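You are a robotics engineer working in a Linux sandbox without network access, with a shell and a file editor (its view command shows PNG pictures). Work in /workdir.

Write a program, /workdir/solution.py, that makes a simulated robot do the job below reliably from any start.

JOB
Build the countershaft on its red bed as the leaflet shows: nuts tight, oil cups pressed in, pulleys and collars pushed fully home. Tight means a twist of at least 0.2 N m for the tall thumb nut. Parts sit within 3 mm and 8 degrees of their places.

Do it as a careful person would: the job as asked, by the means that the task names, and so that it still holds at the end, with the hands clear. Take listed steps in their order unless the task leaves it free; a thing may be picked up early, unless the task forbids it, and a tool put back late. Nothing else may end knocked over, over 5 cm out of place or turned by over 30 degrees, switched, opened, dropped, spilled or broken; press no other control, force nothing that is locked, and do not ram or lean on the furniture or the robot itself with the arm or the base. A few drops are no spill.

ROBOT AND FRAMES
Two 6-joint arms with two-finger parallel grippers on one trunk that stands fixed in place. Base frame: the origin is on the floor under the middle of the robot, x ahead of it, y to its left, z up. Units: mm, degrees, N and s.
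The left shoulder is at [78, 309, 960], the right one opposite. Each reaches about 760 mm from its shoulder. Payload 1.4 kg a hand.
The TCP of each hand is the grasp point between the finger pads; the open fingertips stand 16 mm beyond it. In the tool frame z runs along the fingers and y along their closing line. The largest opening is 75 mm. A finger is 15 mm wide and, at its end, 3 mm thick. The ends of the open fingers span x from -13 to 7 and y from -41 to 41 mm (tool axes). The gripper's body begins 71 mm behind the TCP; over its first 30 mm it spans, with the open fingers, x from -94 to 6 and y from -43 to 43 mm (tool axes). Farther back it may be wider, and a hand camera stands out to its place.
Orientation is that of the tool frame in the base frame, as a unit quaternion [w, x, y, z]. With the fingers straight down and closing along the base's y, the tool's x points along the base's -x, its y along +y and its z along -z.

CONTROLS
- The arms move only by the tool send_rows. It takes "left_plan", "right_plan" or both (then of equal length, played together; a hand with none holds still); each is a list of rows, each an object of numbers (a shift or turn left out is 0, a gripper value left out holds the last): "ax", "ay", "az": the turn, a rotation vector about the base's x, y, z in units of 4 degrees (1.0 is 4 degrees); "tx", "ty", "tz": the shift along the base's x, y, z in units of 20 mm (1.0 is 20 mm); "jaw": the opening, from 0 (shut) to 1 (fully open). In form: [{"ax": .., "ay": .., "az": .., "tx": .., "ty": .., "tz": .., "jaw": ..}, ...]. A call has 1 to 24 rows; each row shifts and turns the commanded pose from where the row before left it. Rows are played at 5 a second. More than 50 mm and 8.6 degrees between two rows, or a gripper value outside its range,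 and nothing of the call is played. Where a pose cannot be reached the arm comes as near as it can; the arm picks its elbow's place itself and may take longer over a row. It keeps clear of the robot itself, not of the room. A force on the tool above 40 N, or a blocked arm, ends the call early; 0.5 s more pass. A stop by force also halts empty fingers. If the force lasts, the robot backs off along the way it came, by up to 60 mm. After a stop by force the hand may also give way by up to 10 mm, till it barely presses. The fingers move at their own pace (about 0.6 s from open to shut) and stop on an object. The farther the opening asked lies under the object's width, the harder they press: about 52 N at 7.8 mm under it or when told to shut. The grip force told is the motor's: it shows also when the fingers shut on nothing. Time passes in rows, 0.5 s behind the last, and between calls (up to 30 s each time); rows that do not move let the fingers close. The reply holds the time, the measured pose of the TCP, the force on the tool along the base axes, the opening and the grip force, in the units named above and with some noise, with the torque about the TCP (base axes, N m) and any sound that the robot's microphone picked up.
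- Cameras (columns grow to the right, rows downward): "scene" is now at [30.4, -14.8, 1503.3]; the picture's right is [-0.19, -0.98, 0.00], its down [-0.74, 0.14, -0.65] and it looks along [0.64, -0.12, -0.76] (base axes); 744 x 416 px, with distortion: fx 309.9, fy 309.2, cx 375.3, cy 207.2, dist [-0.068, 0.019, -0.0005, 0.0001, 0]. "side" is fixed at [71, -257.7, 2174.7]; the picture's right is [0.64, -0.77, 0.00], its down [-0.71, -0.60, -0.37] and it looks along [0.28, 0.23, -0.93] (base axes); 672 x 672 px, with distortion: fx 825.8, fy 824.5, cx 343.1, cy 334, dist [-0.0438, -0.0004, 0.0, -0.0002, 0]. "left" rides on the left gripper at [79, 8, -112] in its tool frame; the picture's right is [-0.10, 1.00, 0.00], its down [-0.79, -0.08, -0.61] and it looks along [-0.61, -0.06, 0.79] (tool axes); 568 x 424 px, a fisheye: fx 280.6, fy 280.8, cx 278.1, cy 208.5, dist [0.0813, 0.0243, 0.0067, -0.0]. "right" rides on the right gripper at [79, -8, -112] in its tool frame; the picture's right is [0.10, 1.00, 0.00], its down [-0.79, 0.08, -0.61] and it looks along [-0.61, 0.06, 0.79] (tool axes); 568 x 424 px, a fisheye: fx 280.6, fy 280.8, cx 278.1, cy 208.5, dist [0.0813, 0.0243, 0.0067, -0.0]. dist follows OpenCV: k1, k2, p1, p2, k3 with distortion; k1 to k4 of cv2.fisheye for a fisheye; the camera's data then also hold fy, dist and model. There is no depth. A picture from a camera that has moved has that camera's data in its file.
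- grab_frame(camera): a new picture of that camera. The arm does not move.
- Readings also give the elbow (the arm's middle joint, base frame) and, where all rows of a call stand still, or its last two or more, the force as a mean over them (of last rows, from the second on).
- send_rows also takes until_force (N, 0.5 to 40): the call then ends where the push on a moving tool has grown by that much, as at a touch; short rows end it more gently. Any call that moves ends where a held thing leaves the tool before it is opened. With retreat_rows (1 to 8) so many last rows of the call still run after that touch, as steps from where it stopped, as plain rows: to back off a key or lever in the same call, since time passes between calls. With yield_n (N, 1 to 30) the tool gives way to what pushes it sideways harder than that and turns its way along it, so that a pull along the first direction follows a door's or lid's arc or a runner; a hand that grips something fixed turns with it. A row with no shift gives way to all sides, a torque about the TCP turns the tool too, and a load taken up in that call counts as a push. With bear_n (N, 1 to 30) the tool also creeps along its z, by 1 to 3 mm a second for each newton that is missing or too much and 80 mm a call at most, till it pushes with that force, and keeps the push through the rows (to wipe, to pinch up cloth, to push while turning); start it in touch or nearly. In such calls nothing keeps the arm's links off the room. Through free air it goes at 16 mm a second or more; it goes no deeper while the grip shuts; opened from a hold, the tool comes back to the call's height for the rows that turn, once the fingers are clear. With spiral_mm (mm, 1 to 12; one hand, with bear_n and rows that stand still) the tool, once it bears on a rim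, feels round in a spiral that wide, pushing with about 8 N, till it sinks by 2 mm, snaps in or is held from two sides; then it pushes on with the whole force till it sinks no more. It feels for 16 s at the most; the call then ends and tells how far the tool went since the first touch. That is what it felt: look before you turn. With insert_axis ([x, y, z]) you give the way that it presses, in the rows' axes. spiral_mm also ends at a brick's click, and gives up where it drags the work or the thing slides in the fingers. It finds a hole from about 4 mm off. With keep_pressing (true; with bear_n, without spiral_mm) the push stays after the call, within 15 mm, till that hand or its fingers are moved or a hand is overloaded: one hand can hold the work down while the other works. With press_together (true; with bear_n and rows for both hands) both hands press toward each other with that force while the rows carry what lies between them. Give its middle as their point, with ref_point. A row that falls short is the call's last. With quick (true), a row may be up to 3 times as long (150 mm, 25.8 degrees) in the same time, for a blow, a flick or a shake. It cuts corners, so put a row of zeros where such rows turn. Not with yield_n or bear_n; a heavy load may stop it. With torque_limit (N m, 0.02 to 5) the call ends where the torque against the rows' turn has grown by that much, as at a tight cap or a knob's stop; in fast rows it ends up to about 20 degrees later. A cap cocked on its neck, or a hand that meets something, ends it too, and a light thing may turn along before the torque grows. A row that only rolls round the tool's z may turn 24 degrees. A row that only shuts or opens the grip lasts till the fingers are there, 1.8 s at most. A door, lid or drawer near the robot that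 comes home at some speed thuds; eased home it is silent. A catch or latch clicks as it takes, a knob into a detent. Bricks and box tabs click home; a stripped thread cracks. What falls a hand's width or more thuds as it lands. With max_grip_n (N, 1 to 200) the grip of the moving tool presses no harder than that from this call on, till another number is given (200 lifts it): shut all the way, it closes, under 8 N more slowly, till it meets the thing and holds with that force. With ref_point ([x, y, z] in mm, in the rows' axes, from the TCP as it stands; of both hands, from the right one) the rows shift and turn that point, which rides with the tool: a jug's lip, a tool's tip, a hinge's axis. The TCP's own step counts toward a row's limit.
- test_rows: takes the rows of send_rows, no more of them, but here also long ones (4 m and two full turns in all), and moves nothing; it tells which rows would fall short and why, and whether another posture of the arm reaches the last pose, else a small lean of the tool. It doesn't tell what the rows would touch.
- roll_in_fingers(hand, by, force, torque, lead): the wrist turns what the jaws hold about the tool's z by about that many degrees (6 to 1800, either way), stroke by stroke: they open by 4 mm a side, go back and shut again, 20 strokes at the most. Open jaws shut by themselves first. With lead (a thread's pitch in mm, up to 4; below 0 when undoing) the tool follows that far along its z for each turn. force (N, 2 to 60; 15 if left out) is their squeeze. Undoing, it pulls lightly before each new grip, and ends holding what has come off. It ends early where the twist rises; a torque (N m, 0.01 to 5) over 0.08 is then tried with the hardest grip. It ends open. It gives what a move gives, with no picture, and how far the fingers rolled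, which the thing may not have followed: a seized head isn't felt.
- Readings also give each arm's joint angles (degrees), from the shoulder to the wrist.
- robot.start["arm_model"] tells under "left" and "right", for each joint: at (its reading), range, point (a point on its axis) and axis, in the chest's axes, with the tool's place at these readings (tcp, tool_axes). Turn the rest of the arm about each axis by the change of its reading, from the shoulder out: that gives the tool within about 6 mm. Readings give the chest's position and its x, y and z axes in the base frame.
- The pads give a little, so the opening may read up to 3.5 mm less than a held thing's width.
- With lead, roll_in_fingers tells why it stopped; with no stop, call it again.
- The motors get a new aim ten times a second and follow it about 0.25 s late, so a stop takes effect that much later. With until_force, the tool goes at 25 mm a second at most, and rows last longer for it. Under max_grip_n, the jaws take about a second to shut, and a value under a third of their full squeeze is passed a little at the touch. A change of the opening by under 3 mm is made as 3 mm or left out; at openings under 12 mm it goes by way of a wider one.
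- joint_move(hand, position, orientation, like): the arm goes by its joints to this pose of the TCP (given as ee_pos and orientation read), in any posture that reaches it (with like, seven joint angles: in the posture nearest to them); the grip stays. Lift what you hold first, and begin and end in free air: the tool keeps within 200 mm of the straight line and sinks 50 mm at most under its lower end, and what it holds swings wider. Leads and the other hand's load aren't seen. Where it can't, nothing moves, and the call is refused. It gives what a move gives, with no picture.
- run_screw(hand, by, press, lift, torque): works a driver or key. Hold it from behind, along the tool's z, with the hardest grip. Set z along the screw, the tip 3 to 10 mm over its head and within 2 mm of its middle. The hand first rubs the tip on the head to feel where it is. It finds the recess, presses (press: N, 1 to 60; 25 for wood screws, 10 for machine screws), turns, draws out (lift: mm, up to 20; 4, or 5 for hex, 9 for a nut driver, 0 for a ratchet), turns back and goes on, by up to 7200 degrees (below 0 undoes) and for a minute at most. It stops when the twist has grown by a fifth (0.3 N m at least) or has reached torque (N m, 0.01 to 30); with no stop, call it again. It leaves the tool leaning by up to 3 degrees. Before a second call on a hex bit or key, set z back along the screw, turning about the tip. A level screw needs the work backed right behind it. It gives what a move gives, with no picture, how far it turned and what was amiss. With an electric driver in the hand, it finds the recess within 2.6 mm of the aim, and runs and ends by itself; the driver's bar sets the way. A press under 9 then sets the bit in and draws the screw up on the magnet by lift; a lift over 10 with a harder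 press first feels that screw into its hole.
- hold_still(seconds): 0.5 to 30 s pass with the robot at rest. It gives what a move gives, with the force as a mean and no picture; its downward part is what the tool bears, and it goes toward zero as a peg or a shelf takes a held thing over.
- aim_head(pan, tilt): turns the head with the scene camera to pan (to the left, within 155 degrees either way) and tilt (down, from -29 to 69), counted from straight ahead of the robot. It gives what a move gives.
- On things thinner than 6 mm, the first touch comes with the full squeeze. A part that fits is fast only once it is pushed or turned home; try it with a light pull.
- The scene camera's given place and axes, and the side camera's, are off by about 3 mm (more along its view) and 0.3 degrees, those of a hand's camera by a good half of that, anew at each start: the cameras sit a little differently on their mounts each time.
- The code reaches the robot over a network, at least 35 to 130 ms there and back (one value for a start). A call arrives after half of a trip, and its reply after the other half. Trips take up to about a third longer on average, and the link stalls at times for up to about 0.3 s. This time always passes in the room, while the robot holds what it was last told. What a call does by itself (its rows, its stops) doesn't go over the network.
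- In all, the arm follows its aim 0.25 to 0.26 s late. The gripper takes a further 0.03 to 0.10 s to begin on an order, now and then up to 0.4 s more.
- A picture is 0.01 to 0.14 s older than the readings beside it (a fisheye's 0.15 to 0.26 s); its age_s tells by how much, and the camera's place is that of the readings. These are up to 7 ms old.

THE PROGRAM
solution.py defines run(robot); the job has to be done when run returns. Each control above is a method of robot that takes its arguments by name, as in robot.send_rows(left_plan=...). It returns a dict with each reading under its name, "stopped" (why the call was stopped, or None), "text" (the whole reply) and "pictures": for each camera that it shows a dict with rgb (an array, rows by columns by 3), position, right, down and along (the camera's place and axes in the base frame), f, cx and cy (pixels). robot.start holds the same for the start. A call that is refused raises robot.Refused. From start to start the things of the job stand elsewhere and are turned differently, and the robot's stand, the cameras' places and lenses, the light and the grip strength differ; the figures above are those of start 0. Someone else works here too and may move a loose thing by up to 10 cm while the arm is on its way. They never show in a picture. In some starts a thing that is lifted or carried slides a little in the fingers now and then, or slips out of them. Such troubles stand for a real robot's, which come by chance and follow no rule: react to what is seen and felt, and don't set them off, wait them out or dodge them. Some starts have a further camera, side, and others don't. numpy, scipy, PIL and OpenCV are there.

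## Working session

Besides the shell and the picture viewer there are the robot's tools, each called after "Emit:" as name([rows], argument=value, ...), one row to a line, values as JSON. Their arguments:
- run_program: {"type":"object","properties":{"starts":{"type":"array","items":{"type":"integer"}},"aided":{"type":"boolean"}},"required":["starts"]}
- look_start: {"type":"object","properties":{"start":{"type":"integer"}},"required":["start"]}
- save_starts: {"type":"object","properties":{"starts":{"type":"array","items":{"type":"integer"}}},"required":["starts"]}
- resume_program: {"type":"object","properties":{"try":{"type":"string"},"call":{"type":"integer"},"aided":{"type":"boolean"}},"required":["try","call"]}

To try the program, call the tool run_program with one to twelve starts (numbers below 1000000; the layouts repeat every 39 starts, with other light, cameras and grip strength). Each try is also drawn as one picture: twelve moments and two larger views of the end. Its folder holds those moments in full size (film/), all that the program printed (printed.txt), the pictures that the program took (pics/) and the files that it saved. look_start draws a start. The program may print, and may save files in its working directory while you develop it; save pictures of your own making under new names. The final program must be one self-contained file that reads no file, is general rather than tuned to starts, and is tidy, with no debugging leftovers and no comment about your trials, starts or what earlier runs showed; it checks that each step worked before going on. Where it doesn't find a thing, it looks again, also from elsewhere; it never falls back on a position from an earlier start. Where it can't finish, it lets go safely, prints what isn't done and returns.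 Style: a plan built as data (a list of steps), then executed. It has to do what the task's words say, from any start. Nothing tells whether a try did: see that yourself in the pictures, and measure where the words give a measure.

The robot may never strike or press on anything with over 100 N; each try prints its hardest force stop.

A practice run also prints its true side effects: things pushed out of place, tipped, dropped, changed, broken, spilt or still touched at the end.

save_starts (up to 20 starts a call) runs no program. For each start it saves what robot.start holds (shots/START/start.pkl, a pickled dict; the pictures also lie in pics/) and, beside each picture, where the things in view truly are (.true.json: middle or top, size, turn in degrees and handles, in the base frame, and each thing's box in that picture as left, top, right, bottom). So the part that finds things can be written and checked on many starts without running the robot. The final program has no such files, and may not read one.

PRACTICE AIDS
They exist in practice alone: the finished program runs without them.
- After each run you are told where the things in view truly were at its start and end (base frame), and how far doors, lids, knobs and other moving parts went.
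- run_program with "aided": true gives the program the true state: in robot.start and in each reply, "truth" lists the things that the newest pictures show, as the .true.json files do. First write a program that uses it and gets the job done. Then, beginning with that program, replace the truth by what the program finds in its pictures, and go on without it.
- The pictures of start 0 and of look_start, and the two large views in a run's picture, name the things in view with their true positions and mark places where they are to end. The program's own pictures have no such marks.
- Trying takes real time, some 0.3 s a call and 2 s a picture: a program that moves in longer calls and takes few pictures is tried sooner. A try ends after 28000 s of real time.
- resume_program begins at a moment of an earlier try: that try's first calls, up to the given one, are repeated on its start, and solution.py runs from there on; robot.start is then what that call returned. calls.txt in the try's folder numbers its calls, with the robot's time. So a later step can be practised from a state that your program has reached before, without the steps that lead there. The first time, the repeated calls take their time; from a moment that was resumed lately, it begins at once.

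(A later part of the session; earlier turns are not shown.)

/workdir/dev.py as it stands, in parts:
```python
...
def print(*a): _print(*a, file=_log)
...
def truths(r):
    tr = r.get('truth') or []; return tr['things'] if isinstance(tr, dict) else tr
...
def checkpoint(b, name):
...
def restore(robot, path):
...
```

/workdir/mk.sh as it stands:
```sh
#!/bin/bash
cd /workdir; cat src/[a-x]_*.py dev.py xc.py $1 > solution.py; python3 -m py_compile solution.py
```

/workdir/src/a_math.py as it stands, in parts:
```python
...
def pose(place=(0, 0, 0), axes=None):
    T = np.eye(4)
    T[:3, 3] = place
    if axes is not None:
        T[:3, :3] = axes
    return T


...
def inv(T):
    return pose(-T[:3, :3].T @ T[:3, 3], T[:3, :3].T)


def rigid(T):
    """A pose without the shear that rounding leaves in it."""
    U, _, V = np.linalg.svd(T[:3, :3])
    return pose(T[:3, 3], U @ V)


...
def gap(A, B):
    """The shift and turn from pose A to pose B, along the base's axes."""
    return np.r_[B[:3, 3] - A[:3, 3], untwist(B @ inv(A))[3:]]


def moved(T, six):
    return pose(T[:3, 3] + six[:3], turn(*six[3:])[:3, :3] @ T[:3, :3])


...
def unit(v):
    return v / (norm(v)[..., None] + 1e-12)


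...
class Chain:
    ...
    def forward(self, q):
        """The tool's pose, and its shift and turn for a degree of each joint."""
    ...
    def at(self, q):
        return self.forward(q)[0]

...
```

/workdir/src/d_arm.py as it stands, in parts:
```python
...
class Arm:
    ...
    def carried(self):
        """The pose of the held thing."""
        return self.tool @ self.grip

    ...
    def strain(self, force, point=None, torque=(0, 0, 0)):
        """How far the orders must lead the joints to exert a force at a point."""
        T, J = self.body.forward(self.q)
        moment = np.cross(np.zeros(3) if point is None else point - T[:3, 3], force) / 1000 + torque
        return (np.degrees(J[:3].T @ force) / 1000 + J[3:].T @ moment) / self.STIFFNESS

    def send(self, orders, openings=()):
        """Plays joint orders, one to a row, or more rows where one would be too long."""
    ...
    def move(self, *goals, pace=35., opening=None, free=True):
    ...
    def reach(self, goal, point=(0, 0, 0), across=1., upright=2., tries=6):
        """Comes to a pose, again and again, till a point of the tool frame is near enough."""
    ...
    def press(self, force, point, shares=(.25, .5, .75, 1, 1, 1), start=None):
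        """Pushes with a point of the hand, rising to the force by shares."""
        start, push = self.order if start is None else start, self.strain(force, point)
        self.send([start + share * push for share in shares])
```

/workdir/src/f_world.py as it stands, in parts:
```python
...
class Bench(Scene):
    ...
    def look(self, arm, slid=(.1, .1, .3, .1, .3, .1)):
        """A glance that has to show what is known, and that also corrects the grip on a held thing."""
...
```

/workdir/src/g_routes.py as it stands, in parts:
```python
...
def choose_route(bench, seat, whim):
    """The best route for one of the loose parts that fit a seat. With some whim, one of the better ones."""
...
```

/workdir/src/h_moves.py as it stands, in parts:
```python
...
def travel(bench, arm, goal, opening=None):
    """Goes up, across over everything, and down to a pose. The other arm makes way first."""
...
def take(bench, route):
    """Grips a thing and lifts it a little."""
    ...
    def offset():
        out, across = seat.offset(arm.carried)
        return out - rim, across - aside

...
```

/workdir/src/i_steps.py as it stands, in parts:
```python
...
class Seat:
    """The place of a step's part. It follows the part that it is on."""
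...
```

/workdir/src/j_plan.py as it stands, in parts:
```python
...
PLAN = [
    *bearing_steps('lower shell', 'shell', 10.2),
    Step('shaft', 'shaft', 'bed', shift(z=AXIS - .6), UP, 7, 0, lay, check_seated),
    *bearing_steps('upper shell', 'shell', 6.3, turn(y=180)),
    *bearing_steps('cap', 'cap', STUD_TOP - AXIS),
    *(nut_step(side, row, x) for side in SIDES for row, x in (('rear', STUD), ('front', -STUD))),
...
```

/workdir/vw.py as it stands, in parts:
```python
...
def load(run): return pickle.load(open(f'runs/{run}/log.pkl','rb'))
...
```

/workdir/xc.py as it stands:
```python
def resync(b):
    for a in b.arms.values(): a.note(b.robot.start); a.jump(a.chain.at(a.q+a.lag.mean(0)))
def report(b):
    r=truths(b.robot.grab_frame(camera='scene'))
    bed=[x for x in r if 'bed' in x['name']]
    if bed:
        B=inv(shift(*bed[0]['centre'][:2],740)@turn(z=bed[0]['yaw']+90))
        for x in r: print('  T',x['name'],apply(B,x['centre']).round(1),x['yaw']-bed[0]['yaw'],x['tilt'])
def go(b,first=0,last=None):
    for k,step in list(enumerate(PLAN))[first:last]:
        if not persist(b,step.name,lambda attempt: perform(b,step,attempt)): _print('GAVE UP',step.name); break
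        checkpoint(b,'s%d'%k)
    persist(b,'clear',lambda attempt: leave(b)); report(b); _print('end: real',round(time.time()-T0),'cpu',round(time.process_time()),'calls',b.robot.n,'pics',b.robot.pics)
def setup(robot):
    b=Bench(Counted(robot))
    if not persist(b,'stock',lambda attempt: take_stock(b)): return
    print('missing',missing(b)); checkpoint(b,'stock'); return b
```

```bash
cd /workdir; cut -c1-230 runs/032_start22/log.txt | grep -v "    grip" | head -150
```

```text
  look 139 c669 l m0.79 d [ 1.4 -2.7  0.9 -0.4 -0.4 -0.2] p 1.0
  found 0.74 [-0.1 -0.1 -0.   0.   0.   0.2] 0.74 [-0.1 -0.1 -0.   0.   0.   0.2]
  look 140 c671 l m0.75 d [ 0.  -0.5 -0.3  0.1 -0.1 -0. ] p -0.9
  take spacer True [ 0.2 -0.1  0.2 -0.   0.1  0.2] c 672
  look 141 c674 l m0.76 d [ 0.1  0.2 -0.1  0.1 -0.1 -0. ] p -1.0
  opening 25.0 54.5 off [-0.2 -0.1  0.   0.1 -0.1 -0.1]
    held 0.58 [-0.  -0.1 -0.1 -0.4 -0.   0. ] true-est [-0.3 -0.7  0.3] 2
  look 142 c676 l m0.80 d [ 0.  -0.1 -0.5 -0.2 -0.  -0. ] p -1.0
    held 0.58 [-0.  -0.  -0.4  0.5 -0.   0. ] true-est [ 0.1 -0.1  0.1] 2
CHECKPOINT held call 676 clock 1361.2 real 3035
METHOD spiral (1.5, 0)
  look 143 c680 l m0.75 d [-0.9  1.4 -2.7 -0.2  0.7  0.1] p 1.0
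    held 0.60 [-0.1 -0.   0.1 -0.   0.  -0. ] true-est [-1.6  0.4  1.5] 33
    air x,out,z [ 1.69 15.16  2.61] rot [ 0.6 -0.5  1. ] F [-1.3, 3.0, 3.6] c 687
   ! send_rows ['the left tool went since the first touch: [-0.6, 1.3, 2.3]', 'stopped in row 2 (left hand): it sank and bears again, or is held from two sides; the commanded pose is now the measured one']
   clock 1387.4 stopped in row 2 (left hand): it sank and bears again, or is held from two sides; the commanded pose is now the measured one
    spiral x,out,z [-7.49 -2.89  4.84] rot [6.8 2.4 3.2] F [0.2, 1.1, 0.8] c 688
    jumped x,out,z [-7.95  1.56  5.14] rot [6.9 2.4 3.4] F [-0.1, 0.4, -0.2] c 689
  look 144 c690 l m0.70 d [-0.6 -0.8  0.3  0.2 -0.3  0.1] p 0.6
    held 0.69 [-0.  -0.   0.1  0.1 -0.   0.1] true-est [-0.7 -0.4 -0. ] 32
      true stepped countershaft [633.0, 40.0, 805.0]
      true brass spacer ring [668.0, 165.0, 810.0]
    END x,out,z [-8.09  0.63  5.59] rot [7.3 2.2 3.5] F [-0.1, 0.4, -0.2] c 690
METHOD coax (1.5, 0)
  look 145 c692 l m0.76 d [ 0.5 -0.   0.  -0.2  0.2 -0.2] p -1.0
    held 0.60 [ 0.1 -0.1 -0.1  0.  -0.   0. ] true-est [-1.3 -0.3  0.7] 33
    air x,out,z [-0.25  5.26 -2.65] rot [0.2 0.1 0.3] F [1.0, -0.8, 0.2] c 699
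    touch x,out,z [-0.48  4.14 -2.39] rot [0.6 0.1 0.6] F [1.4, 2.3, 0.4] c 700
    press x,out,z [-1.6  -2.21 -3.45] rot [0.3 0.5 0.3] F [0.2, 2.6, 0.4] c 701
  look 146 c702 l m0.72 d [-0.4  2.   0.2  0.6 -0.2  0.4] p 1.0
    held 0.64 [-0.1 -0.   0.1  0.1 -0.   0.1] true-est [-0.5 -0.8  0.5] 33
      true stepped countershaft [633.0, 39.0, 805.0]
      true brass spacer ring [673.0, 162.0, 802.0]
    seen x,out,z [-2.67 -0.4  -3.18] rot [1.1 0.5 0.7] F [0.2, 2.6, 0.4] c 702
    side 0.35 x,out,z [-2.78 -0.41 -3.08] rot [1.1 0.5 0.7] F [-0.5, 2.7, -1.1] c 703
    side 0.70 x,out,z [-2.99 -0.35 -3.06] rot [1.1 0.5 0.7] F [-1.0, 2.8, -1.2] c 704
    side 1.05 x,out,z [-2.75 -0.25 -2.78] rot [1.1 0.5 0.8] F [1.2, 3.0, -1.5] c 705
    side 1.40 x,out,z [-2.61 -0.21 -2.57] rot [1.1 0.5 0.7] F [-1.2, 2.1, -1.3] c 706
    side 1.75 x,out,z [-2.1  -0.23 -2.19] rot [1.1 0.2 0.7] F [1.7, 2.8, 0.4] c 707
    side 2.10 x,out,z [-2.26 -0.07 -2.4 ] rot [1.1 0.3 0.6] F [-0.9, 3.1, -1.0] c 708
    side 2.45 x,out,z [-2.22 -0.03 -1.97] rot [1.2 0.3 0.6] F [-2.6, 3.1, -1.3] c 709
    side 2.80 x,out,z [-1.86 -0.09 -1.27] rot [1.2 0.2 0.6] F [0.2, 3.0, -0.7] c 710
    side 3.14 x,out,z [-2.08 -0.15 -1.56] rot [1.2 0.2 0.6] F [-2.6, 2.0, -2.2] c 711
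    side 3.49 x,out,z [-1.94 -0.18 -1.14] rot [1.3 0.3 0.4] F [-3.0, 3.2, -2.7] c 712
    side 3.83 x,out,z [-1.7  -0.24 -1.1 ] rot [1.4 0.2 0.3] F [-3.9, 4.0, -1.6] c 713
    side 4.18 x,out,z [-1.77 -0.14 -1.1 ] rot [1.4 0.2 0.4] F [-4.7, 4.3, -2.2] c 714
    side 4.52 x,out,z [-1.75 -0.01 -0.9 ] rot [1.4 0.2 0.4] F [-4.8, 4.1, -2.8] c 715
    side 4.86 x,out,z [-0.52 -0.27 -0.28] rot [ 1.9  0.1 -0.6] F [-5.0, 2.7, -1.4] c 716
  look 147 c717 l m0.70 d [-0.8 -0.1 -0.2  0.1 -0.1  0.1] p 1.0
    held 0.63 [ 0. -0.  0.  0. -0.  0.] true-est [ 0.2 -1.2 -0.3] 33
      true stepped countershaft [633.0, 39.0, 805.0]
      true brass spacer ring [675.0, 161.0, 804.0]
    END x,out,z [-1.14 -0.57 -0.59] rot [ 2.1  0.  -0.4] F [-5.0, 2.7, -1.4] c 717
METHOD force (1, 0)
  look 148 c719 l m0.75 d [ 0.8 -0.7  1.5 -0.5 -0.  -0.2] p -1.0
    held 0.62 [ 0.1 -0.  -0.2 -0.   0.  -0. ] true-est [-0.6 -1.7  0. ] 33
    air x,out,z [ 0.45 11.42  1.87] rot [0.6 0.3 0.8] F [0.4, 0.2, 0.3] c 726
    touch x,out,z [-0.76  7.57  1.45] rot [1.  0.5 0.9] F [0.2, 1.9, 0.4] c 727
    press 3 x,out,z [-1.34 -2.24 -0.13] rot [ 0.4  0.8 -0.2] F [1.0, 3.1, 1.0] c 728
    press 6 x,out,z [-1.13 -3.43 -0.41] rot [ 0.2  0.8 -0.3] F [0.2, 7.5, 0.4] c 729
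    press 10 x,out,z [-0.54 -6.07 -0.03] rot [ 0.1  0.7 -0.8] F [0.8, 10.9, -0.1] c 730
    fit False 0.36 [ 0.7  0.9 -2.4  1.7 -0.1  0.3]
  look 149 c731 l m0.70 d [ 0.4  5.  -0.2  0.7 -0.1  0.5] p 1.0
    held 0.61 [ 0.  -0.  -0.   0.1 -0.   0. ] true-est [-0.2 -0.9 -0.9] 33
      true stepped countershaft [633.0, 39.0, 805.0]
      true brass spacer ring [674.0, 161.0, 804.0]
    END x,out,z [-1.49 -1.08 -0.18] rot [ 1.   0.8 -0.4] F [0.8, 10.9, -0.1] c 731
METHOD spiral (-1, 2)
    fit False 0.39 [ 1.9 -0.3 -2.9  0.7  1.   0.3]
  look 150 c733 l m0.74 d [-0.9 -6.1 -0.  -0.7  0.  -0.5] p 0.1
    held 0.60 [-0.  -0.   0.  -0.1  0.  -0.1] true-est [-0.7 -1.4 -0.3] 33
    air x,out,z [-1.1   4.69  1.61] rot [-0.1  0.4  0.1] F [1.3, -0.1, 0.2] c 738
   ! send_rows ['the left tool went since the first touch: [-14.8, -3.2, 4.2]', 'stopped in row 2 (left hand): it sank and bears again, or is held from two sides; the commanded pose is now the measured one']
   clock 1468.5 stopped in row 2 (left hand): it sank and bears again, or is held from two sides; the commanded pose is now the measured one
    spiral x,out,z [-22.81 -12.89   8.85] rot [ 8.4 -6.3  9. ] F [0.4, -0.5, 0.2] c 739
    jumped x,out,z [-20.46 -10.85   9.41] rot [ 7.9 -6.4  8.9] F [-1.9, 0.3, -0.2] c 740
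  look 151 c741 l m0.67 d [1.1 1.7 0.4 0.4 0.2 0. ] p 0.2
    held 0.66 [-0.  -0.   0.1  0.1 -0.   0.1] true-est [ 0.2 -0.5 -0.6] 41
      true stepped countershaft [633.0, 39.0, 805.0]
      true brass spacer ring [654.0, 160.0, 814.0]
    END x,out,z [-20.06  -8.92   9.74] rot [ 8.3 -6.1  9. ] F [-1.9, 0.3, -0.2] c 741
METHOD coax (-1, 2)
  look 152 c743 l m0.76 d [-0.3 -0.9 -0.1 -0.3 -0.2 -0.1] p -1.0
    held 0.58 [ 0.1 -0.  -0.1  0.1 -0.   0.1] true-est [-0.3 -0.8  0.4] 33
    air x,out,z [-1.19  4.13  2.15] rot [ 0.1  0.2 -0. ] F [1.9, -0.6, -0.3] c 746
    touch x,out,z [-1.6  -0.77  2.54] rot [0.4 0.3 0.2] F [0.9, 0.7, -1.5] c 747
    press x,out,z [-1.7  -1.98  2.58] rot [0.3 0.3 0.4] F [1.2, 1.5, -1.8] c 748
  look 153 c749 l m0.69 d [ 0.   2.2 -0.3  0.2 -0.   0.3] p 1.0
    held 0.59 [-0.  -0.   0.   0.1 -0.   0.1] true-est [-0.7 -1.3 -0.8] 33
      true stepped countershaft [633.0, 39.0, 805.0]
      true brass spacer ring [673.0, 162.0, 807.0]
    seen x,out,z [-2.24  0.15  2.3 ] rot [0.6 0.3 0.6] F [1.2, 1.5, -1.8] c 749
    side 0.35 x,out,z [-2.35  0.03  2.23] rot [0.6 0.3 0.6] F [1.5, 1.8, -2.2] c 750
    side 0.70 x,out,z [-2.37  0.04  2.16] rot [0.6 0.4 0.6] F [0.6, 2.3, -0.8] c 751
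    side 1.05 x,out,z [-1.95 -0.19  1.78] rot [0.6 0.2 0.5] F [-0.6, 2.8, 0.1] c 752
    side 1.40 x,out,z [-1.85 -0.17  1.99] rot [0.5 0.2 0.5] F [1.7, 2.1, -0.5] c 753
    side 1.75 x,out,z [-1.86 -0.35  1.76] rot [0.5 0.2 0.6] F [0.5, 2.8, -0.6] c 754
    side 2.10 x,out,z [-1.68 -0.18  2.07] rot [0.5 0.1 0.5] F [0.3, 2.0, 0.2] c 755
    side 2.45 x,out,z [-1.91 -0.33  2.06] rot [0.5 0.1 0.5] F [-0.5, 2.5, -0.7] c 756
    side 2.80 x,out,z [-1.88 -0.32  1.94] rot [0.5 0.1 0.5] F [0.3, 4.1, -1.0] c 757
    side 3.15 x,out,z [-1.87 -0.31  1.97] rot [0.5 0.1 0.5] F [-0.7, 2.5, -1.0] c 758
    side 3.50 x,out,z [-1.78 -0.38  1.88] rot [0.5 0.1 0.5] F [-0.5, 3.0, -1.0] c 759
    side 3.85 x,out,z [-1.62 -0.58  1.81] rot [0.5 0.1 0.3] F [0.9, 3.0, -1.4] c 760
    side 4.20 x,out,z [-1.62 -0.57  1.85] rot [0.5 0.1 0.3] F [1.1, 2.4, -1.3] c 761
    side 4.55 x,out,z [-1.61 -0.56  1.89] rot [0.5 0.1 0.3] F [0.0, 3.0, -1.5] c 762
    side 4.90 x,out,z [-1.64 -0.76  1.83] rot [0.5 0.1 0.3] F [0.7, 2.5, -1.4] c 763
  look 154 c764 l m0.72 d [-0.2  1.1  1.  -0.  -0.   0.2] p 1.0
    held 0.61 [-0.  -0.  -0.   0.1 -0.   0.1] true-est [-0.9 -2.4 -1.3] 34
      true stepped countershaft [633.0, 39.0, 805.0]
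      true brass spacer ring [673.0, 161.0, 807.0]
    END x,out,z [-2.23  0.22  2.69] rot [0.5 0.1 0.6] F [0.7, 2.5, -1.4] c 764
METHOD spiral (0, -2.5)
  look 155 c766 l m0.76 d [-0.  -2.2  0.2 -0.3  0.1 -0.3] p -0.5
    held 0.59 [ 0.  -0.  -0.1  0.  -0.   0. ] true-est [-0.6 -1.8 -1.3] 33
    air x,out,z [ 0.34  3.62 -2.02] rot [ 0.2 -0.1 -0.1] F [0.9, -0.3, -0.7] c 769
   ! send_rows ['the left tool went since the first touch: [-4.7, -1.3, 4.0]']
   clock 1522.1 None
    spiral x,out,z [-10.13 -11.43   3.27] rot [  5.  -10.5   7. ] F [7.9, 6.5, 0.5] c 770
    jumped x,out,z [-8.56 -1.01  5.9 ] rot [  5.9 -10.9   8. ] F [1.3, -0.5, -0.3] c 771
  look 156 c772 l m0.68 d [-0.1  0.5 -0.2  0.3  0.3 -0. ] p 1.0
    held 0.67 [-0.1 -0.   0.1  0.1 -0.   0.1] true-est [-0.  -0.7 -1.2] 45
      true stepped countershaft [633.0, 39.0, 805.0]
      true brass spacer ring [667.0, 163.0, 810.0]
    END x,out,z [-9.02 -0.57  5.61] rot [  6.2 -10.5   8.1] F [1.3, -0.5, -0.3] c 772
METHOD coax (0, -2.5)
  look 157 c774 l m0.75 d [ 0.3 -1.   0.  -0.  -0.2 -0.1] p -1.0
    held 0.61 [ 0.1 -0.  -0.2  0.1 -0.   0. ] true-est [-1.  -0.5 -0.6] 34
    air x,out,z [ 0.75  5.77 -0.35] rot [-0.1  0.2  0.2] F [0.1, 0.6, -0.4] c 781
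    touch x,out,z [-0.3   4.65 -0.45] rot [0.5 0.4 0.7] F [1.6, 1.3, 0.9] c 782
    press x,out,z [-1.   -1.47 -1.34] rot [0.2 0.4 0.2] F [1.7, 0.8, -0.3] c 783
  look 158 c784 l m0.73 d [-0.2  1.9 -0.8  0.3 -0.1  0.3] p 1.0
    held 0.63 [ 0.  -0.   0.   0.1 -0.   0. ] true-est [-0.2 -0.3 -0.6] 34
      true stepped countershaft [633.0, 39.0, 805.0]
      true brass spacer ring [674.0, 162.0, 803.0]
    seen x,out,z [-1.8   0.31 -2.09] rot [0.7 0.4 0.6] F [1.7, 0.8, -0.3] c 784
    side 0.35 x,out,z [-2.    0.15 -2.49] rot [0.7 0.4 0.7] F [-0.9, 3.7, -0.3] c 785
    side 0.70 x,out,z [-2.02  0.42 -1.95] rot [0.7 0.4 0.7] F [-0.3, 2.2, -0.7] c 786
    side 1.05 x,out,z [-1.74  0.44 -1.89] rot [0.7 0.4 0.7] F [-0.7, 3.1, -1.1] c 787
    side 1.40 x,out,z [-2.05  0.57 -2.2 ] rot [0.8 0.4 0.6] F [-3.6, 4.6, -1.6] c 788
    side 1.75 x,out,z [-1.92  0.5  -1.8 ] rot [0.7 0.3 0.7] F [-1.1, 2.6, -1.2] c 789
    side 2.10 x,out,z [-1.64  0.52 -1.59] rot [0.7 0.3 0.7] F [-1.1, 2.3, -0.8] c 790
    side 2.45 x,out,z [-1.49  0.37 -0.81] rot [0.9 0.3 0.5] F [-0.8, 2.8, -1.2] c 791
    side 2.78 x,out,z [-0.78  0.04 -0.54] rot [1.  0.2 0.1] F [-1.5, 2.6, -2.1] c 792
    side 3.12 x,out,z [-0.71  0.01  0.34] rot [1.2 0.3 0.1] F [-2.2, 4.3, -1.5] c 793
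    side 3.24 x,out,z [-0.44 -0.02  0.46] rot [ 1.3  0.2 -0.2] F [-1.9, 2.9, -1.7] c 794
    side 3.28 x,out,z [-0.43 -0.01  0.49] rot [ 1.3  0.2 -0.2] F [-1.2, 2.1, -1.7] c 795
    side 3.33 x,out,z [-0.44 -0.    0.43] rot [ 1.3  0.2 -0.2] F [-2.5, 2.2, -2.2] c 796
    side 3.42 x,out,z [-0.48 -0.12  0.45] rot [ 1.3  0.2 -0.2] F [-2.2, 3.6, -1.5] c 797
    side 3.54 x,out,z [-0.09 -0.19  0.52] rot [ 1.4  0.2 -0.4] F [-1.1, 4.6, -1.7] c 798
  look 159 c799 l m0.71 d [-0.7 -0.2 -0.6  0.   0.   0. ] p 1.0
```

```bash
cd /workdir; cut -c1-230 runs/032_start22/log.txt | grep -v "    grip" | tail -n +151 | grep -v "true stepped"
```

```text
    held 0.61 [-0. -0.  0.  0. -0.  0.] true-est [-0.9 -0.1 -0.6] 34
      true brass spacer ring [674.0, 161.0, 805.0]
    END x,out,z [-0.66 -0.58 -0.14] rot [ 1.4  0.2 -0.4] F [-1.1, 4.6, -1.7] c 799
METHOD force (0, 0)
  look 160 c801 l m0.77 d [ 0.8 -1.2  1.9 -0.3 -0.1 -0.2] p -0.7
    held 0.62 [ 0.1 -0.  -0.1  0.1 -0.   0. ] true-est [-0.2 -0.7 -1.4] 34
    air x,out,z [0.52 4.48 0.37] rot [0.2 0.2 0.3] F [2.2, 0.3, -0.8] c 806
    touch x,out,z [-0.71  1.31  0.02] rot [0.6 0.4 0.5] F [0.3, 0.2, -0.1] c 807
    press 3 x,out,z [-0.59 -2.46  0.02] rot [0.2 0.2 0.1] F [1.9, 4.2, -0.8] c 808
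    press 6 x,out,z [-0.21 -4.    0.44] rot [ 0.   0.1 -0.1] F [3.7, 6.1, 0.8] c 809
    press 10 x,out,z [ 0.76 -6.85  1.07] rot [-0.2 -0.3 -0.7] F [4.3, 9.7, 0.1] c 810
    fit False 0.3 [ 0.1 -1.2 -2.8  0.4 -0.2 -0.4]
  look 161 c811 l m0.72 d [ 0.4  6.  -0.2  0.2  0.   0.5] p 1.0
    held 0.59 [ 0.  -0.  -0.1  0.  -0.   0. ] true-est [-0.7 -1.9 -1.6] 34
      true brass spacer ring [674.0, 159.0, 805.0]
    END x,out,z [-0.92 -0.96  0.8 ] rot [ 0.  -0.3 -0.1] F [4.3, 9.7, 0.1] c 811
METHOD coax (-2, 0)
    fit False 0.39 [ 1.6 -0.3 -0.6 -0.1  0.6  0. ]
  look 162 c813 l m0.75 d [-0.3 -5.4  0.6 -0.2 -0.1 -0.3] p -0.9
    held 0.61 [-0.  -0.   0.1  0.  -0.   0. ] true-est [-0.2 -1.8 -1.3] 34
    air x,out,z [-2.03  4.66  0.64] rot [0.2 0.1 0.1] F [1.6, -1.1, -0.5] c 818
    touch x,out,z [-3.08  0.73  0.37] rot [0.4 0.2 0.3] F [1.2, -0.3, -0.5] c 819
    press x,out,z [-2.69 -0.43  0.46] rot [0.3 0.  0.5] F [1.1, 1.9, -0.3] c 820
  look 163 c821 l m0.76 d [-0.3  1.4 -1.   0.2  0.1  0.1] p 1.0
    held 0.62 [ 0.  -0.  -0.1  0.  -0.   0. ] true-est [-0.9 -1.5 -1.2] 34
      true brass spacer ring [672.0, 162.0, 804.0]
    seen x,out,z [-3.37  0.8  -0.58] rot [0.6 0.2 0.6] F [1.1, 1.9, -0.3] c 821
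    side 0.35 x,out,z [-3.37  0.64 -0.23] rot [0.6 0.2 0.5] F [1.6, 3.0, -0.8] c 822
    side 0.70 x,out,z [-3.23  0.7  -0.09] rot [0.5 0.1 0.5] F [-0.1, 3.7, -0.6] c 823
    side 1.05 x,out,z [-1.03 -1.08  0.86] rot [ 0.5 -0.3  0.3] F [1.0, 1.7, -0.2] c 824
    side 1.32 x,out,z [-1.12 -1.1   0.78] rot [ 0.5 -0.3  0.3] F [-0.1, 2.1, -0.4] c 825
    side 1.63 x,out,z [-0.99 -1.12  0.9 ] rot [ 0.5 -0.4  0.3] F [-0.7, 3.3, -1.1] c 826
    side 1.94 x,out,z [-1.   -1.11  0.93] rot [ 0.5 -0.4  0.3] F [-0.5, 3.1, -0.8] c 827
    side 2.26 x,out,z [-0.99 -1.22  0.82] rot [ 0.4 -0.4  0.3] F [0.1, 3.0, -2.0] c 828
    side 2.60 x,out,z [-1.   -1.21  0.84] rot [ 0.4 -0.4  0.3] F [-1.1, 2.9, -0.8] c 829
    side 2.93 x,out,z [-0.73 -1.34  0.87] rot [ 0.4 -0.4  0.1] F [1.1, 2.6, -1.8] c 830
    side 3.26 x,out,z [-0.7  -1.42  0.91] rot [ 0.4 -0.4  0.1] F [0.8, 3.3, -1.1] c 831
    side 3.58 x,out,z [-0.72 -1.53  1.04] rot [ 0.4 -0.4  0.1] F [0.5, 2.8, -0.3] c 832
    side 3.90 x,out,z [-0.71 -1.52  0.99] rot [ 0.4 -0.4  0.1] F [0.4, 2.3, -2.0] c 833
    side 4.22 x,out,z [-0.7  -1.75  0.69] rot [ 0.5 -0.5 -0. ] F [-0.7, 4.5, -0.6] c 834
    side 4.56 x,out,z [-0.63 -1.71  0.73] rot [ 0.5 -0.5 -0. ] F [-1.8, 4.0, -0.8] c 835
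  look 164 c836 l m0.70 d [-0.1  0.7  0.5 -0.1 -0.   0.1] p 1.0
    held 0.58 [-0.  -0.  -0.1  0.1 -0.   0. ] true-est [-0.5 -1.9 -2. ] 34
      true brass spacer ring [674.0, 159.0, 805.0]
    END x,out,z [-1.12 -1.1   1.1 ] rot [ 0.4 -0.5  0.2] F [-1.8, 4.0, -0.8] c 836
METHOD spiral (-2, 0)
  look 165 c838 l m0.75 d [ 0.4 -2.3  0.9 -0.1 -0.  -0.2] p -0.8
    held 0.60 [ 0.  -0.  -0.   0.1 -0.   0. ] true-est [-0.4 -1.8 -1.8] 34
    air x,out,z [-2.48  5.03 -1.97] rot [ 0.3 -0.   0.1] F [2.1, -0.7, -0.6] c 845
   ! send_rows ['the left tool went since the first touch: [-12.7, 0.9, 7.6]']
   clock 1631.4 None
    spiral x,out,z [-18.62 -12.46   9.42] rot [ 7.6 -6.6  8.5] F [2.6, 8.2, -0.1] c 846
    jumped x,out,z [-18.12  -2.24  11.14] rot [ 8.4 -6.7  9.4] F [-0.1, 0.9, 0.3] c 847
  look 166 c848 l m0.68 d [-0.1  0.2 -1.  -0.2  0.3 -0.2] p 1.0
    held 0.67 [ 0. -0. -0.  0. -0.  0.] true-est [-0.7 -1.3 -1.7] 42
      true brass spacer ring [657.0, 164.0, 814.0]
    END x,out,z [-18.39  -2.21   9.96] rot [ 8.  -6.5  9.3] F [-0.1, 0.9, 0.3] c 848
CHECKPOINT end call 848 clock 1632.2 real 4329
```

```bash
cd /workdir; python3 - <<'E'
import cv2,numpy as np,pickle
ims=[]
for n in (147,149,159,161,164,148):
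    d=pickle.load(open(f'runs/032_start22/l{n}.pkl','rb')); rgb=cv2.imdecode(d['shot']['rgb'],1)[:,:,::-1]
    c=rgb[:290][::-1,::-1][25:145,230:350]
    c=(255*(c/255.)**.7).astype(np.uint8)
    ims.append(cv2.resize(c,None,fx=4.5,fy=4.5,interpolation=cv2.INTER_CUBIC))
cv2.imwrite('v/m.jpg',np.vstack([np.hstack(ims[:3]),np.hstack(ims[3:])]))
E
```

```text
(no output)
```

View /workdir/v/m.jpg

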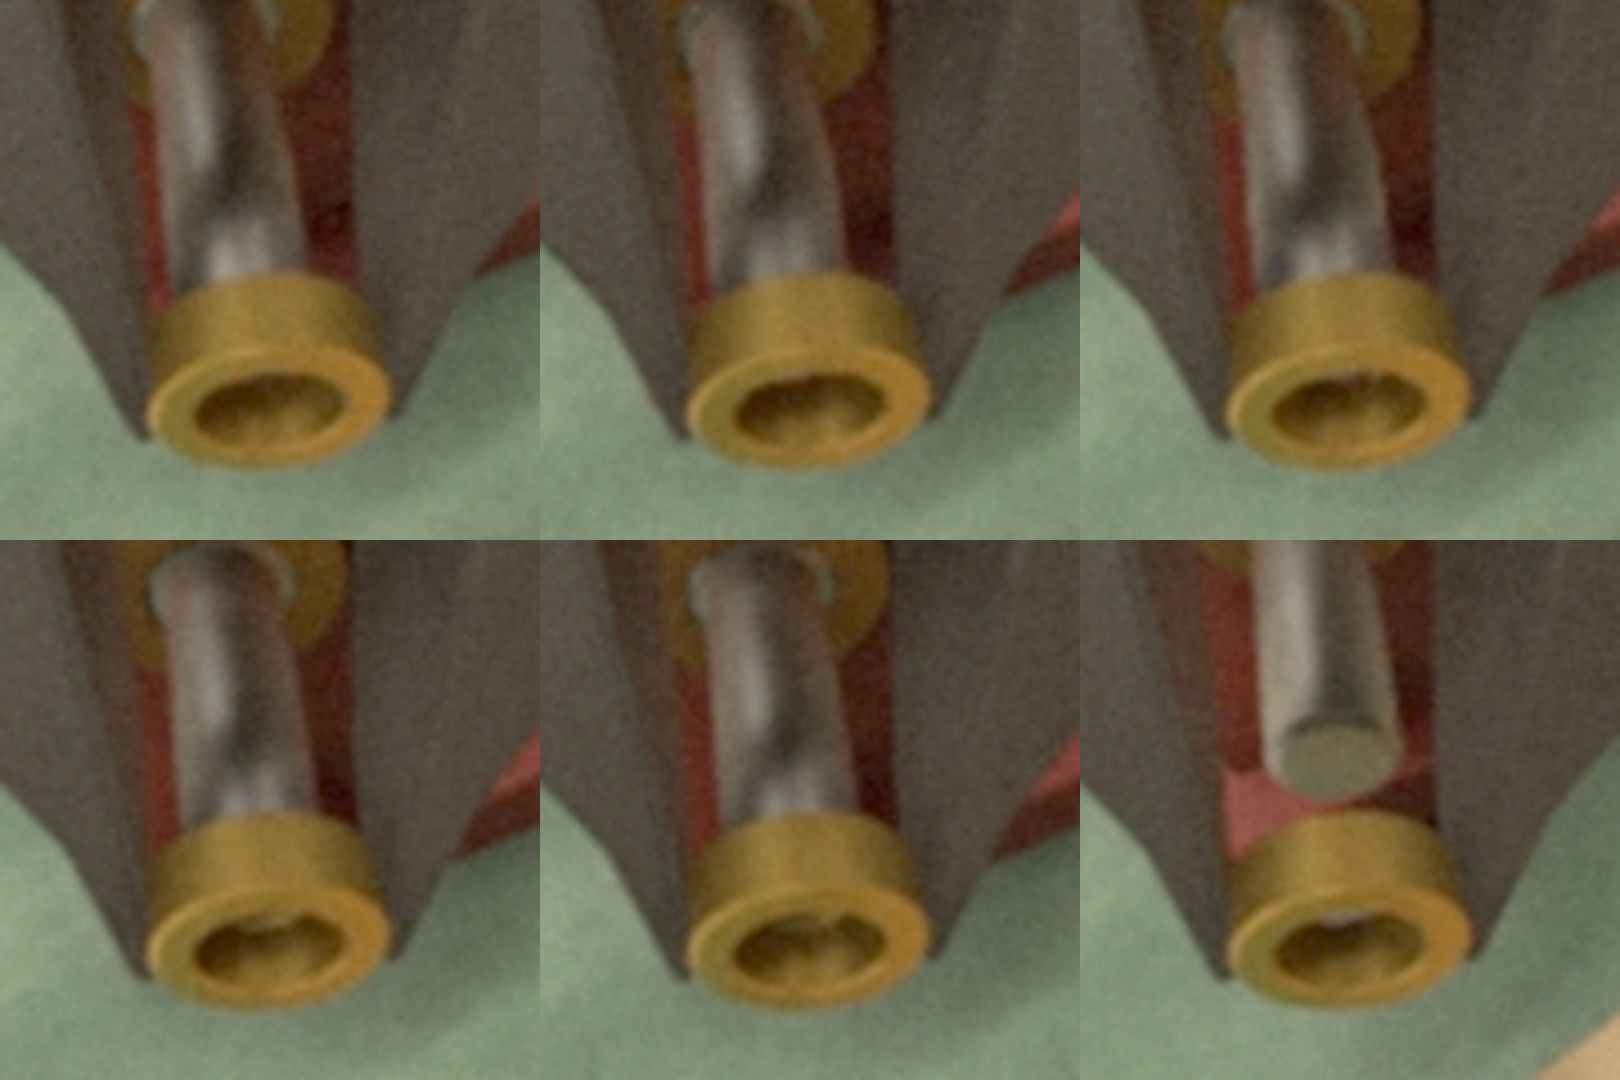

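```bash
cd /workdir; cat > x12.py <<'E'
def state(b,arm,seat,tag,ax):
    out,across=seat.offset(arm.carried); J=arm.body.forward(arm.q)[1]; d=arm.order-arm.q-arm.sag
    print('   %-10s out %5.2f down %5.2f side %5.2f'%(tag,out-seat.step.rim,across@ax[0],across@ax[1]),'rot',(gap(seat.at(),arm.carried)[3:]@np.c_[ax[0],ax[1],seat.way]).round(1),'lag',d.round(1),'c',b.robot.n); return out-seat.step.rim
def shaft_true(b):
    for x in truths(b.robot.last):
        if 'spacer' in x['name']: print('      true',x['name'],x['centre'])
def run(robot):
    b=restore(robot,'/workdir/runs/030_start22/s12.ck')
    for t in b.things: t.T=rigid(t.T); t.pivot=rigid(t.pivot)
    resync(b)
    seat=Seat(b,PLAN[13]); route=choose_route(b,seat,0); take(b,route); arm=route.arm; checkpoint(b,'held')
    first=True; rim=seat.step.rim
    for tilt,dither,axial,off in [(7,1.2,1.5,0),(7,0,1.5,0),(0,1.2,1.5,0),(7,1.2,1.5,1.5),(7,1.2,1.5,-1.5),(7,2,2.5,1.5),(12,1.2,1.5,-1.5),(4,1.2,1,1)]:
        print('METHOD',tilt,dither,axial,off); way=seat.way
        z=(seat.at()@inv(arm.grip))[:3,2]; e=unit(np.cross(way,z)); down=np.cross(e,way); ax=(down,e)
        def P(out,across,tilt=tilt): return moved(seat.at(rim+out),np.r_[across,tilt*e])@inv(arm.grip)
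        want=-2.5*down+off*e
        try:
            if first: travel(b,arm,P(14,want-4*down)); first=False
            else:
                arm.move(pose(-way*max(9-(seat.offset(arm.carried)[0]-rim),1))@arm.tool,P(14,want-4*down),pace=12,free=False)
            b.look(arm)
            arm.move(P(4,want),pace=8,free=False); state(b,arm,seat,'air',ax)
            arm.reach(P(3,want),arm.grip[:3,3],tries=4,across=1.5,upright=1); state(b,arm,seat,'reached',ax)
            point=arm.carried[:3,3]
            arm.move(pose(way*(seat.offset(arm.carried)[0]-rim+1))@arm.tool,pace=6,free=False); state(b,arm,seat,'touch',ax)
            start=arm.order; A,D,S=(arm.strain(v,point) for v in (axial*way,down,dither*e)); k=0
            for call in range(8):
                rows=[]
                for s in (1,1,-1,-1,1,1,-1,0):
                    rows.append(start+A+D*.12*k+s*S); k+=1
                arm.send(rows)
                if state(b,arm,seat,'ramp %.1f'%(.12*k),ax)<-5: break
            b.look(arm); shaft_true(b)
            if state(b,arm,seat,'seen',ax)<-2.5:
                arm.move(P(-10,0*e,0),pace=6,free=False); state(b,arm,seat,'straight',ax)
                arm.press(3*way,point); state(b,arm,seat,'pressed',ax); b.look(arm); shaft_true(b); state(b,arm,seat,'END',ax)
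                if seat.offset(arm.carried)[0]-rim<-3:
                    arm.move(P(6,0*e,0),pace=6,free=False); 
                    if state(b,arm,seat,'pulled',ax)<0: arm.press(-3*way,point); state(b,arm,seat,'pulled',ax)
        except Trouble as ex: print('trouble',ex)
    checkpoint(b,'end')
E
./mk.sh x12.py
```

```text
(no output)
```

Emit:
resume_program(try="030_start22", call=664, aided=true)

```text
start 22: the program ran to its end; ended at 1586 s after 150 calls; force stops 0; side effects: cs shaft is still touched; cs spacer is still touched; cs oiler0 is still touched; cs nut10 is still touched; picture: runs/033_start22/film.png
truly, at the start (base frame, mm): countershaft bed middle [634.0, 41.0, 786.0], turned -109.0 degrees; bearing shell middle [469.0, 208.0, 765.0], turned -89.0 degrees; bearing shell middle [534.0, 209.0, 761.0], turned -89.0 degrees; bearing cap middle [619.0, 211.0, 765.0], turned -89.0 degrees; bearing shell middle [469.0, -151.0, 765.0], turned -90.0 degrees; bearing shell middle [534.0, -151.0, 761.0], turned -90.0 degrees; bearing cap middle [619.0, -151.0, 765.0], turned -90.0 degrees; stepped countershaft middle [480.0, 30.0, 774.0], turned -90.0 degrees; brass spacer ring middle [466.0, 344.0, 765.0], turned -89.0 degrees; vee pulley middle [552.0, 346.0, 781.0], turned -89.0 degrees; black stop collar middle [637.0, 347.0, 767.0], turned -89.0 degrees; flanged belt pulley middle [504.0, -287.0, 779.0], turned -90.0 degrees; black stop collar middle [605.0, -287.0, 767.0], turned -90.0 degrees; tall thumb nut middle [468.0, 276.0, 766.0], turned -89.0 degrees; tall thumb nut middle [533.0, 277.0, 766.0], turned -89.0 degrees; oil cup middle [618.0, 279.0, 769.0], turned -89.0 degrees
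truly, at the end (base frame, mm): countershaft bed middle [634.0, 40.0, 786.0], turned -109.0 degrees; bearing shell middle [650.0, 92.0, 797.0], turned -109.0 degrees; bearing shell middle [653.0, 91.0, 814.0], turned -109.0 degrees; bearing cap middle [652.0, 92.0, 819.0], turned -109.0 degrees; bearing shell middle [617.0, -12.0, 797.0], turned -109.0 degrees; bearing shell middle [614.0, -12.0, 814.0], turned -109.0 degrees; bearing cap middle [615.0, -12.0, 819.0], turned -109.0 degrees; stepped countershaft middle [634.0, 39.0, 805.0], turned -109.0 degrees; brass spacer ring middle [671.0, 163.0, 804.0], turned -108.0 degrees; vee pulley middle [551.0, 346.0, 781.0], turned -89.0 degrees; black stop collar middle [636.0, 347.0, 767.0], turned -89.0 degrees; flanged belt pulley middle [504.0, -287.0, 779.0], turned -90.0 degrees; black stop collar middle [605.0, -287.0, 767.0], turned -90.0 degrees; tall thumb nut middle [588.0, -2.0, 832.0], turned -113.0 degrees; tall thumb nut middle [680.0, 83.0, 832.0], turned -111.0 degrees; oil cup middle [652.0, 92.0, 841.0], turned -94.0 degrees
```

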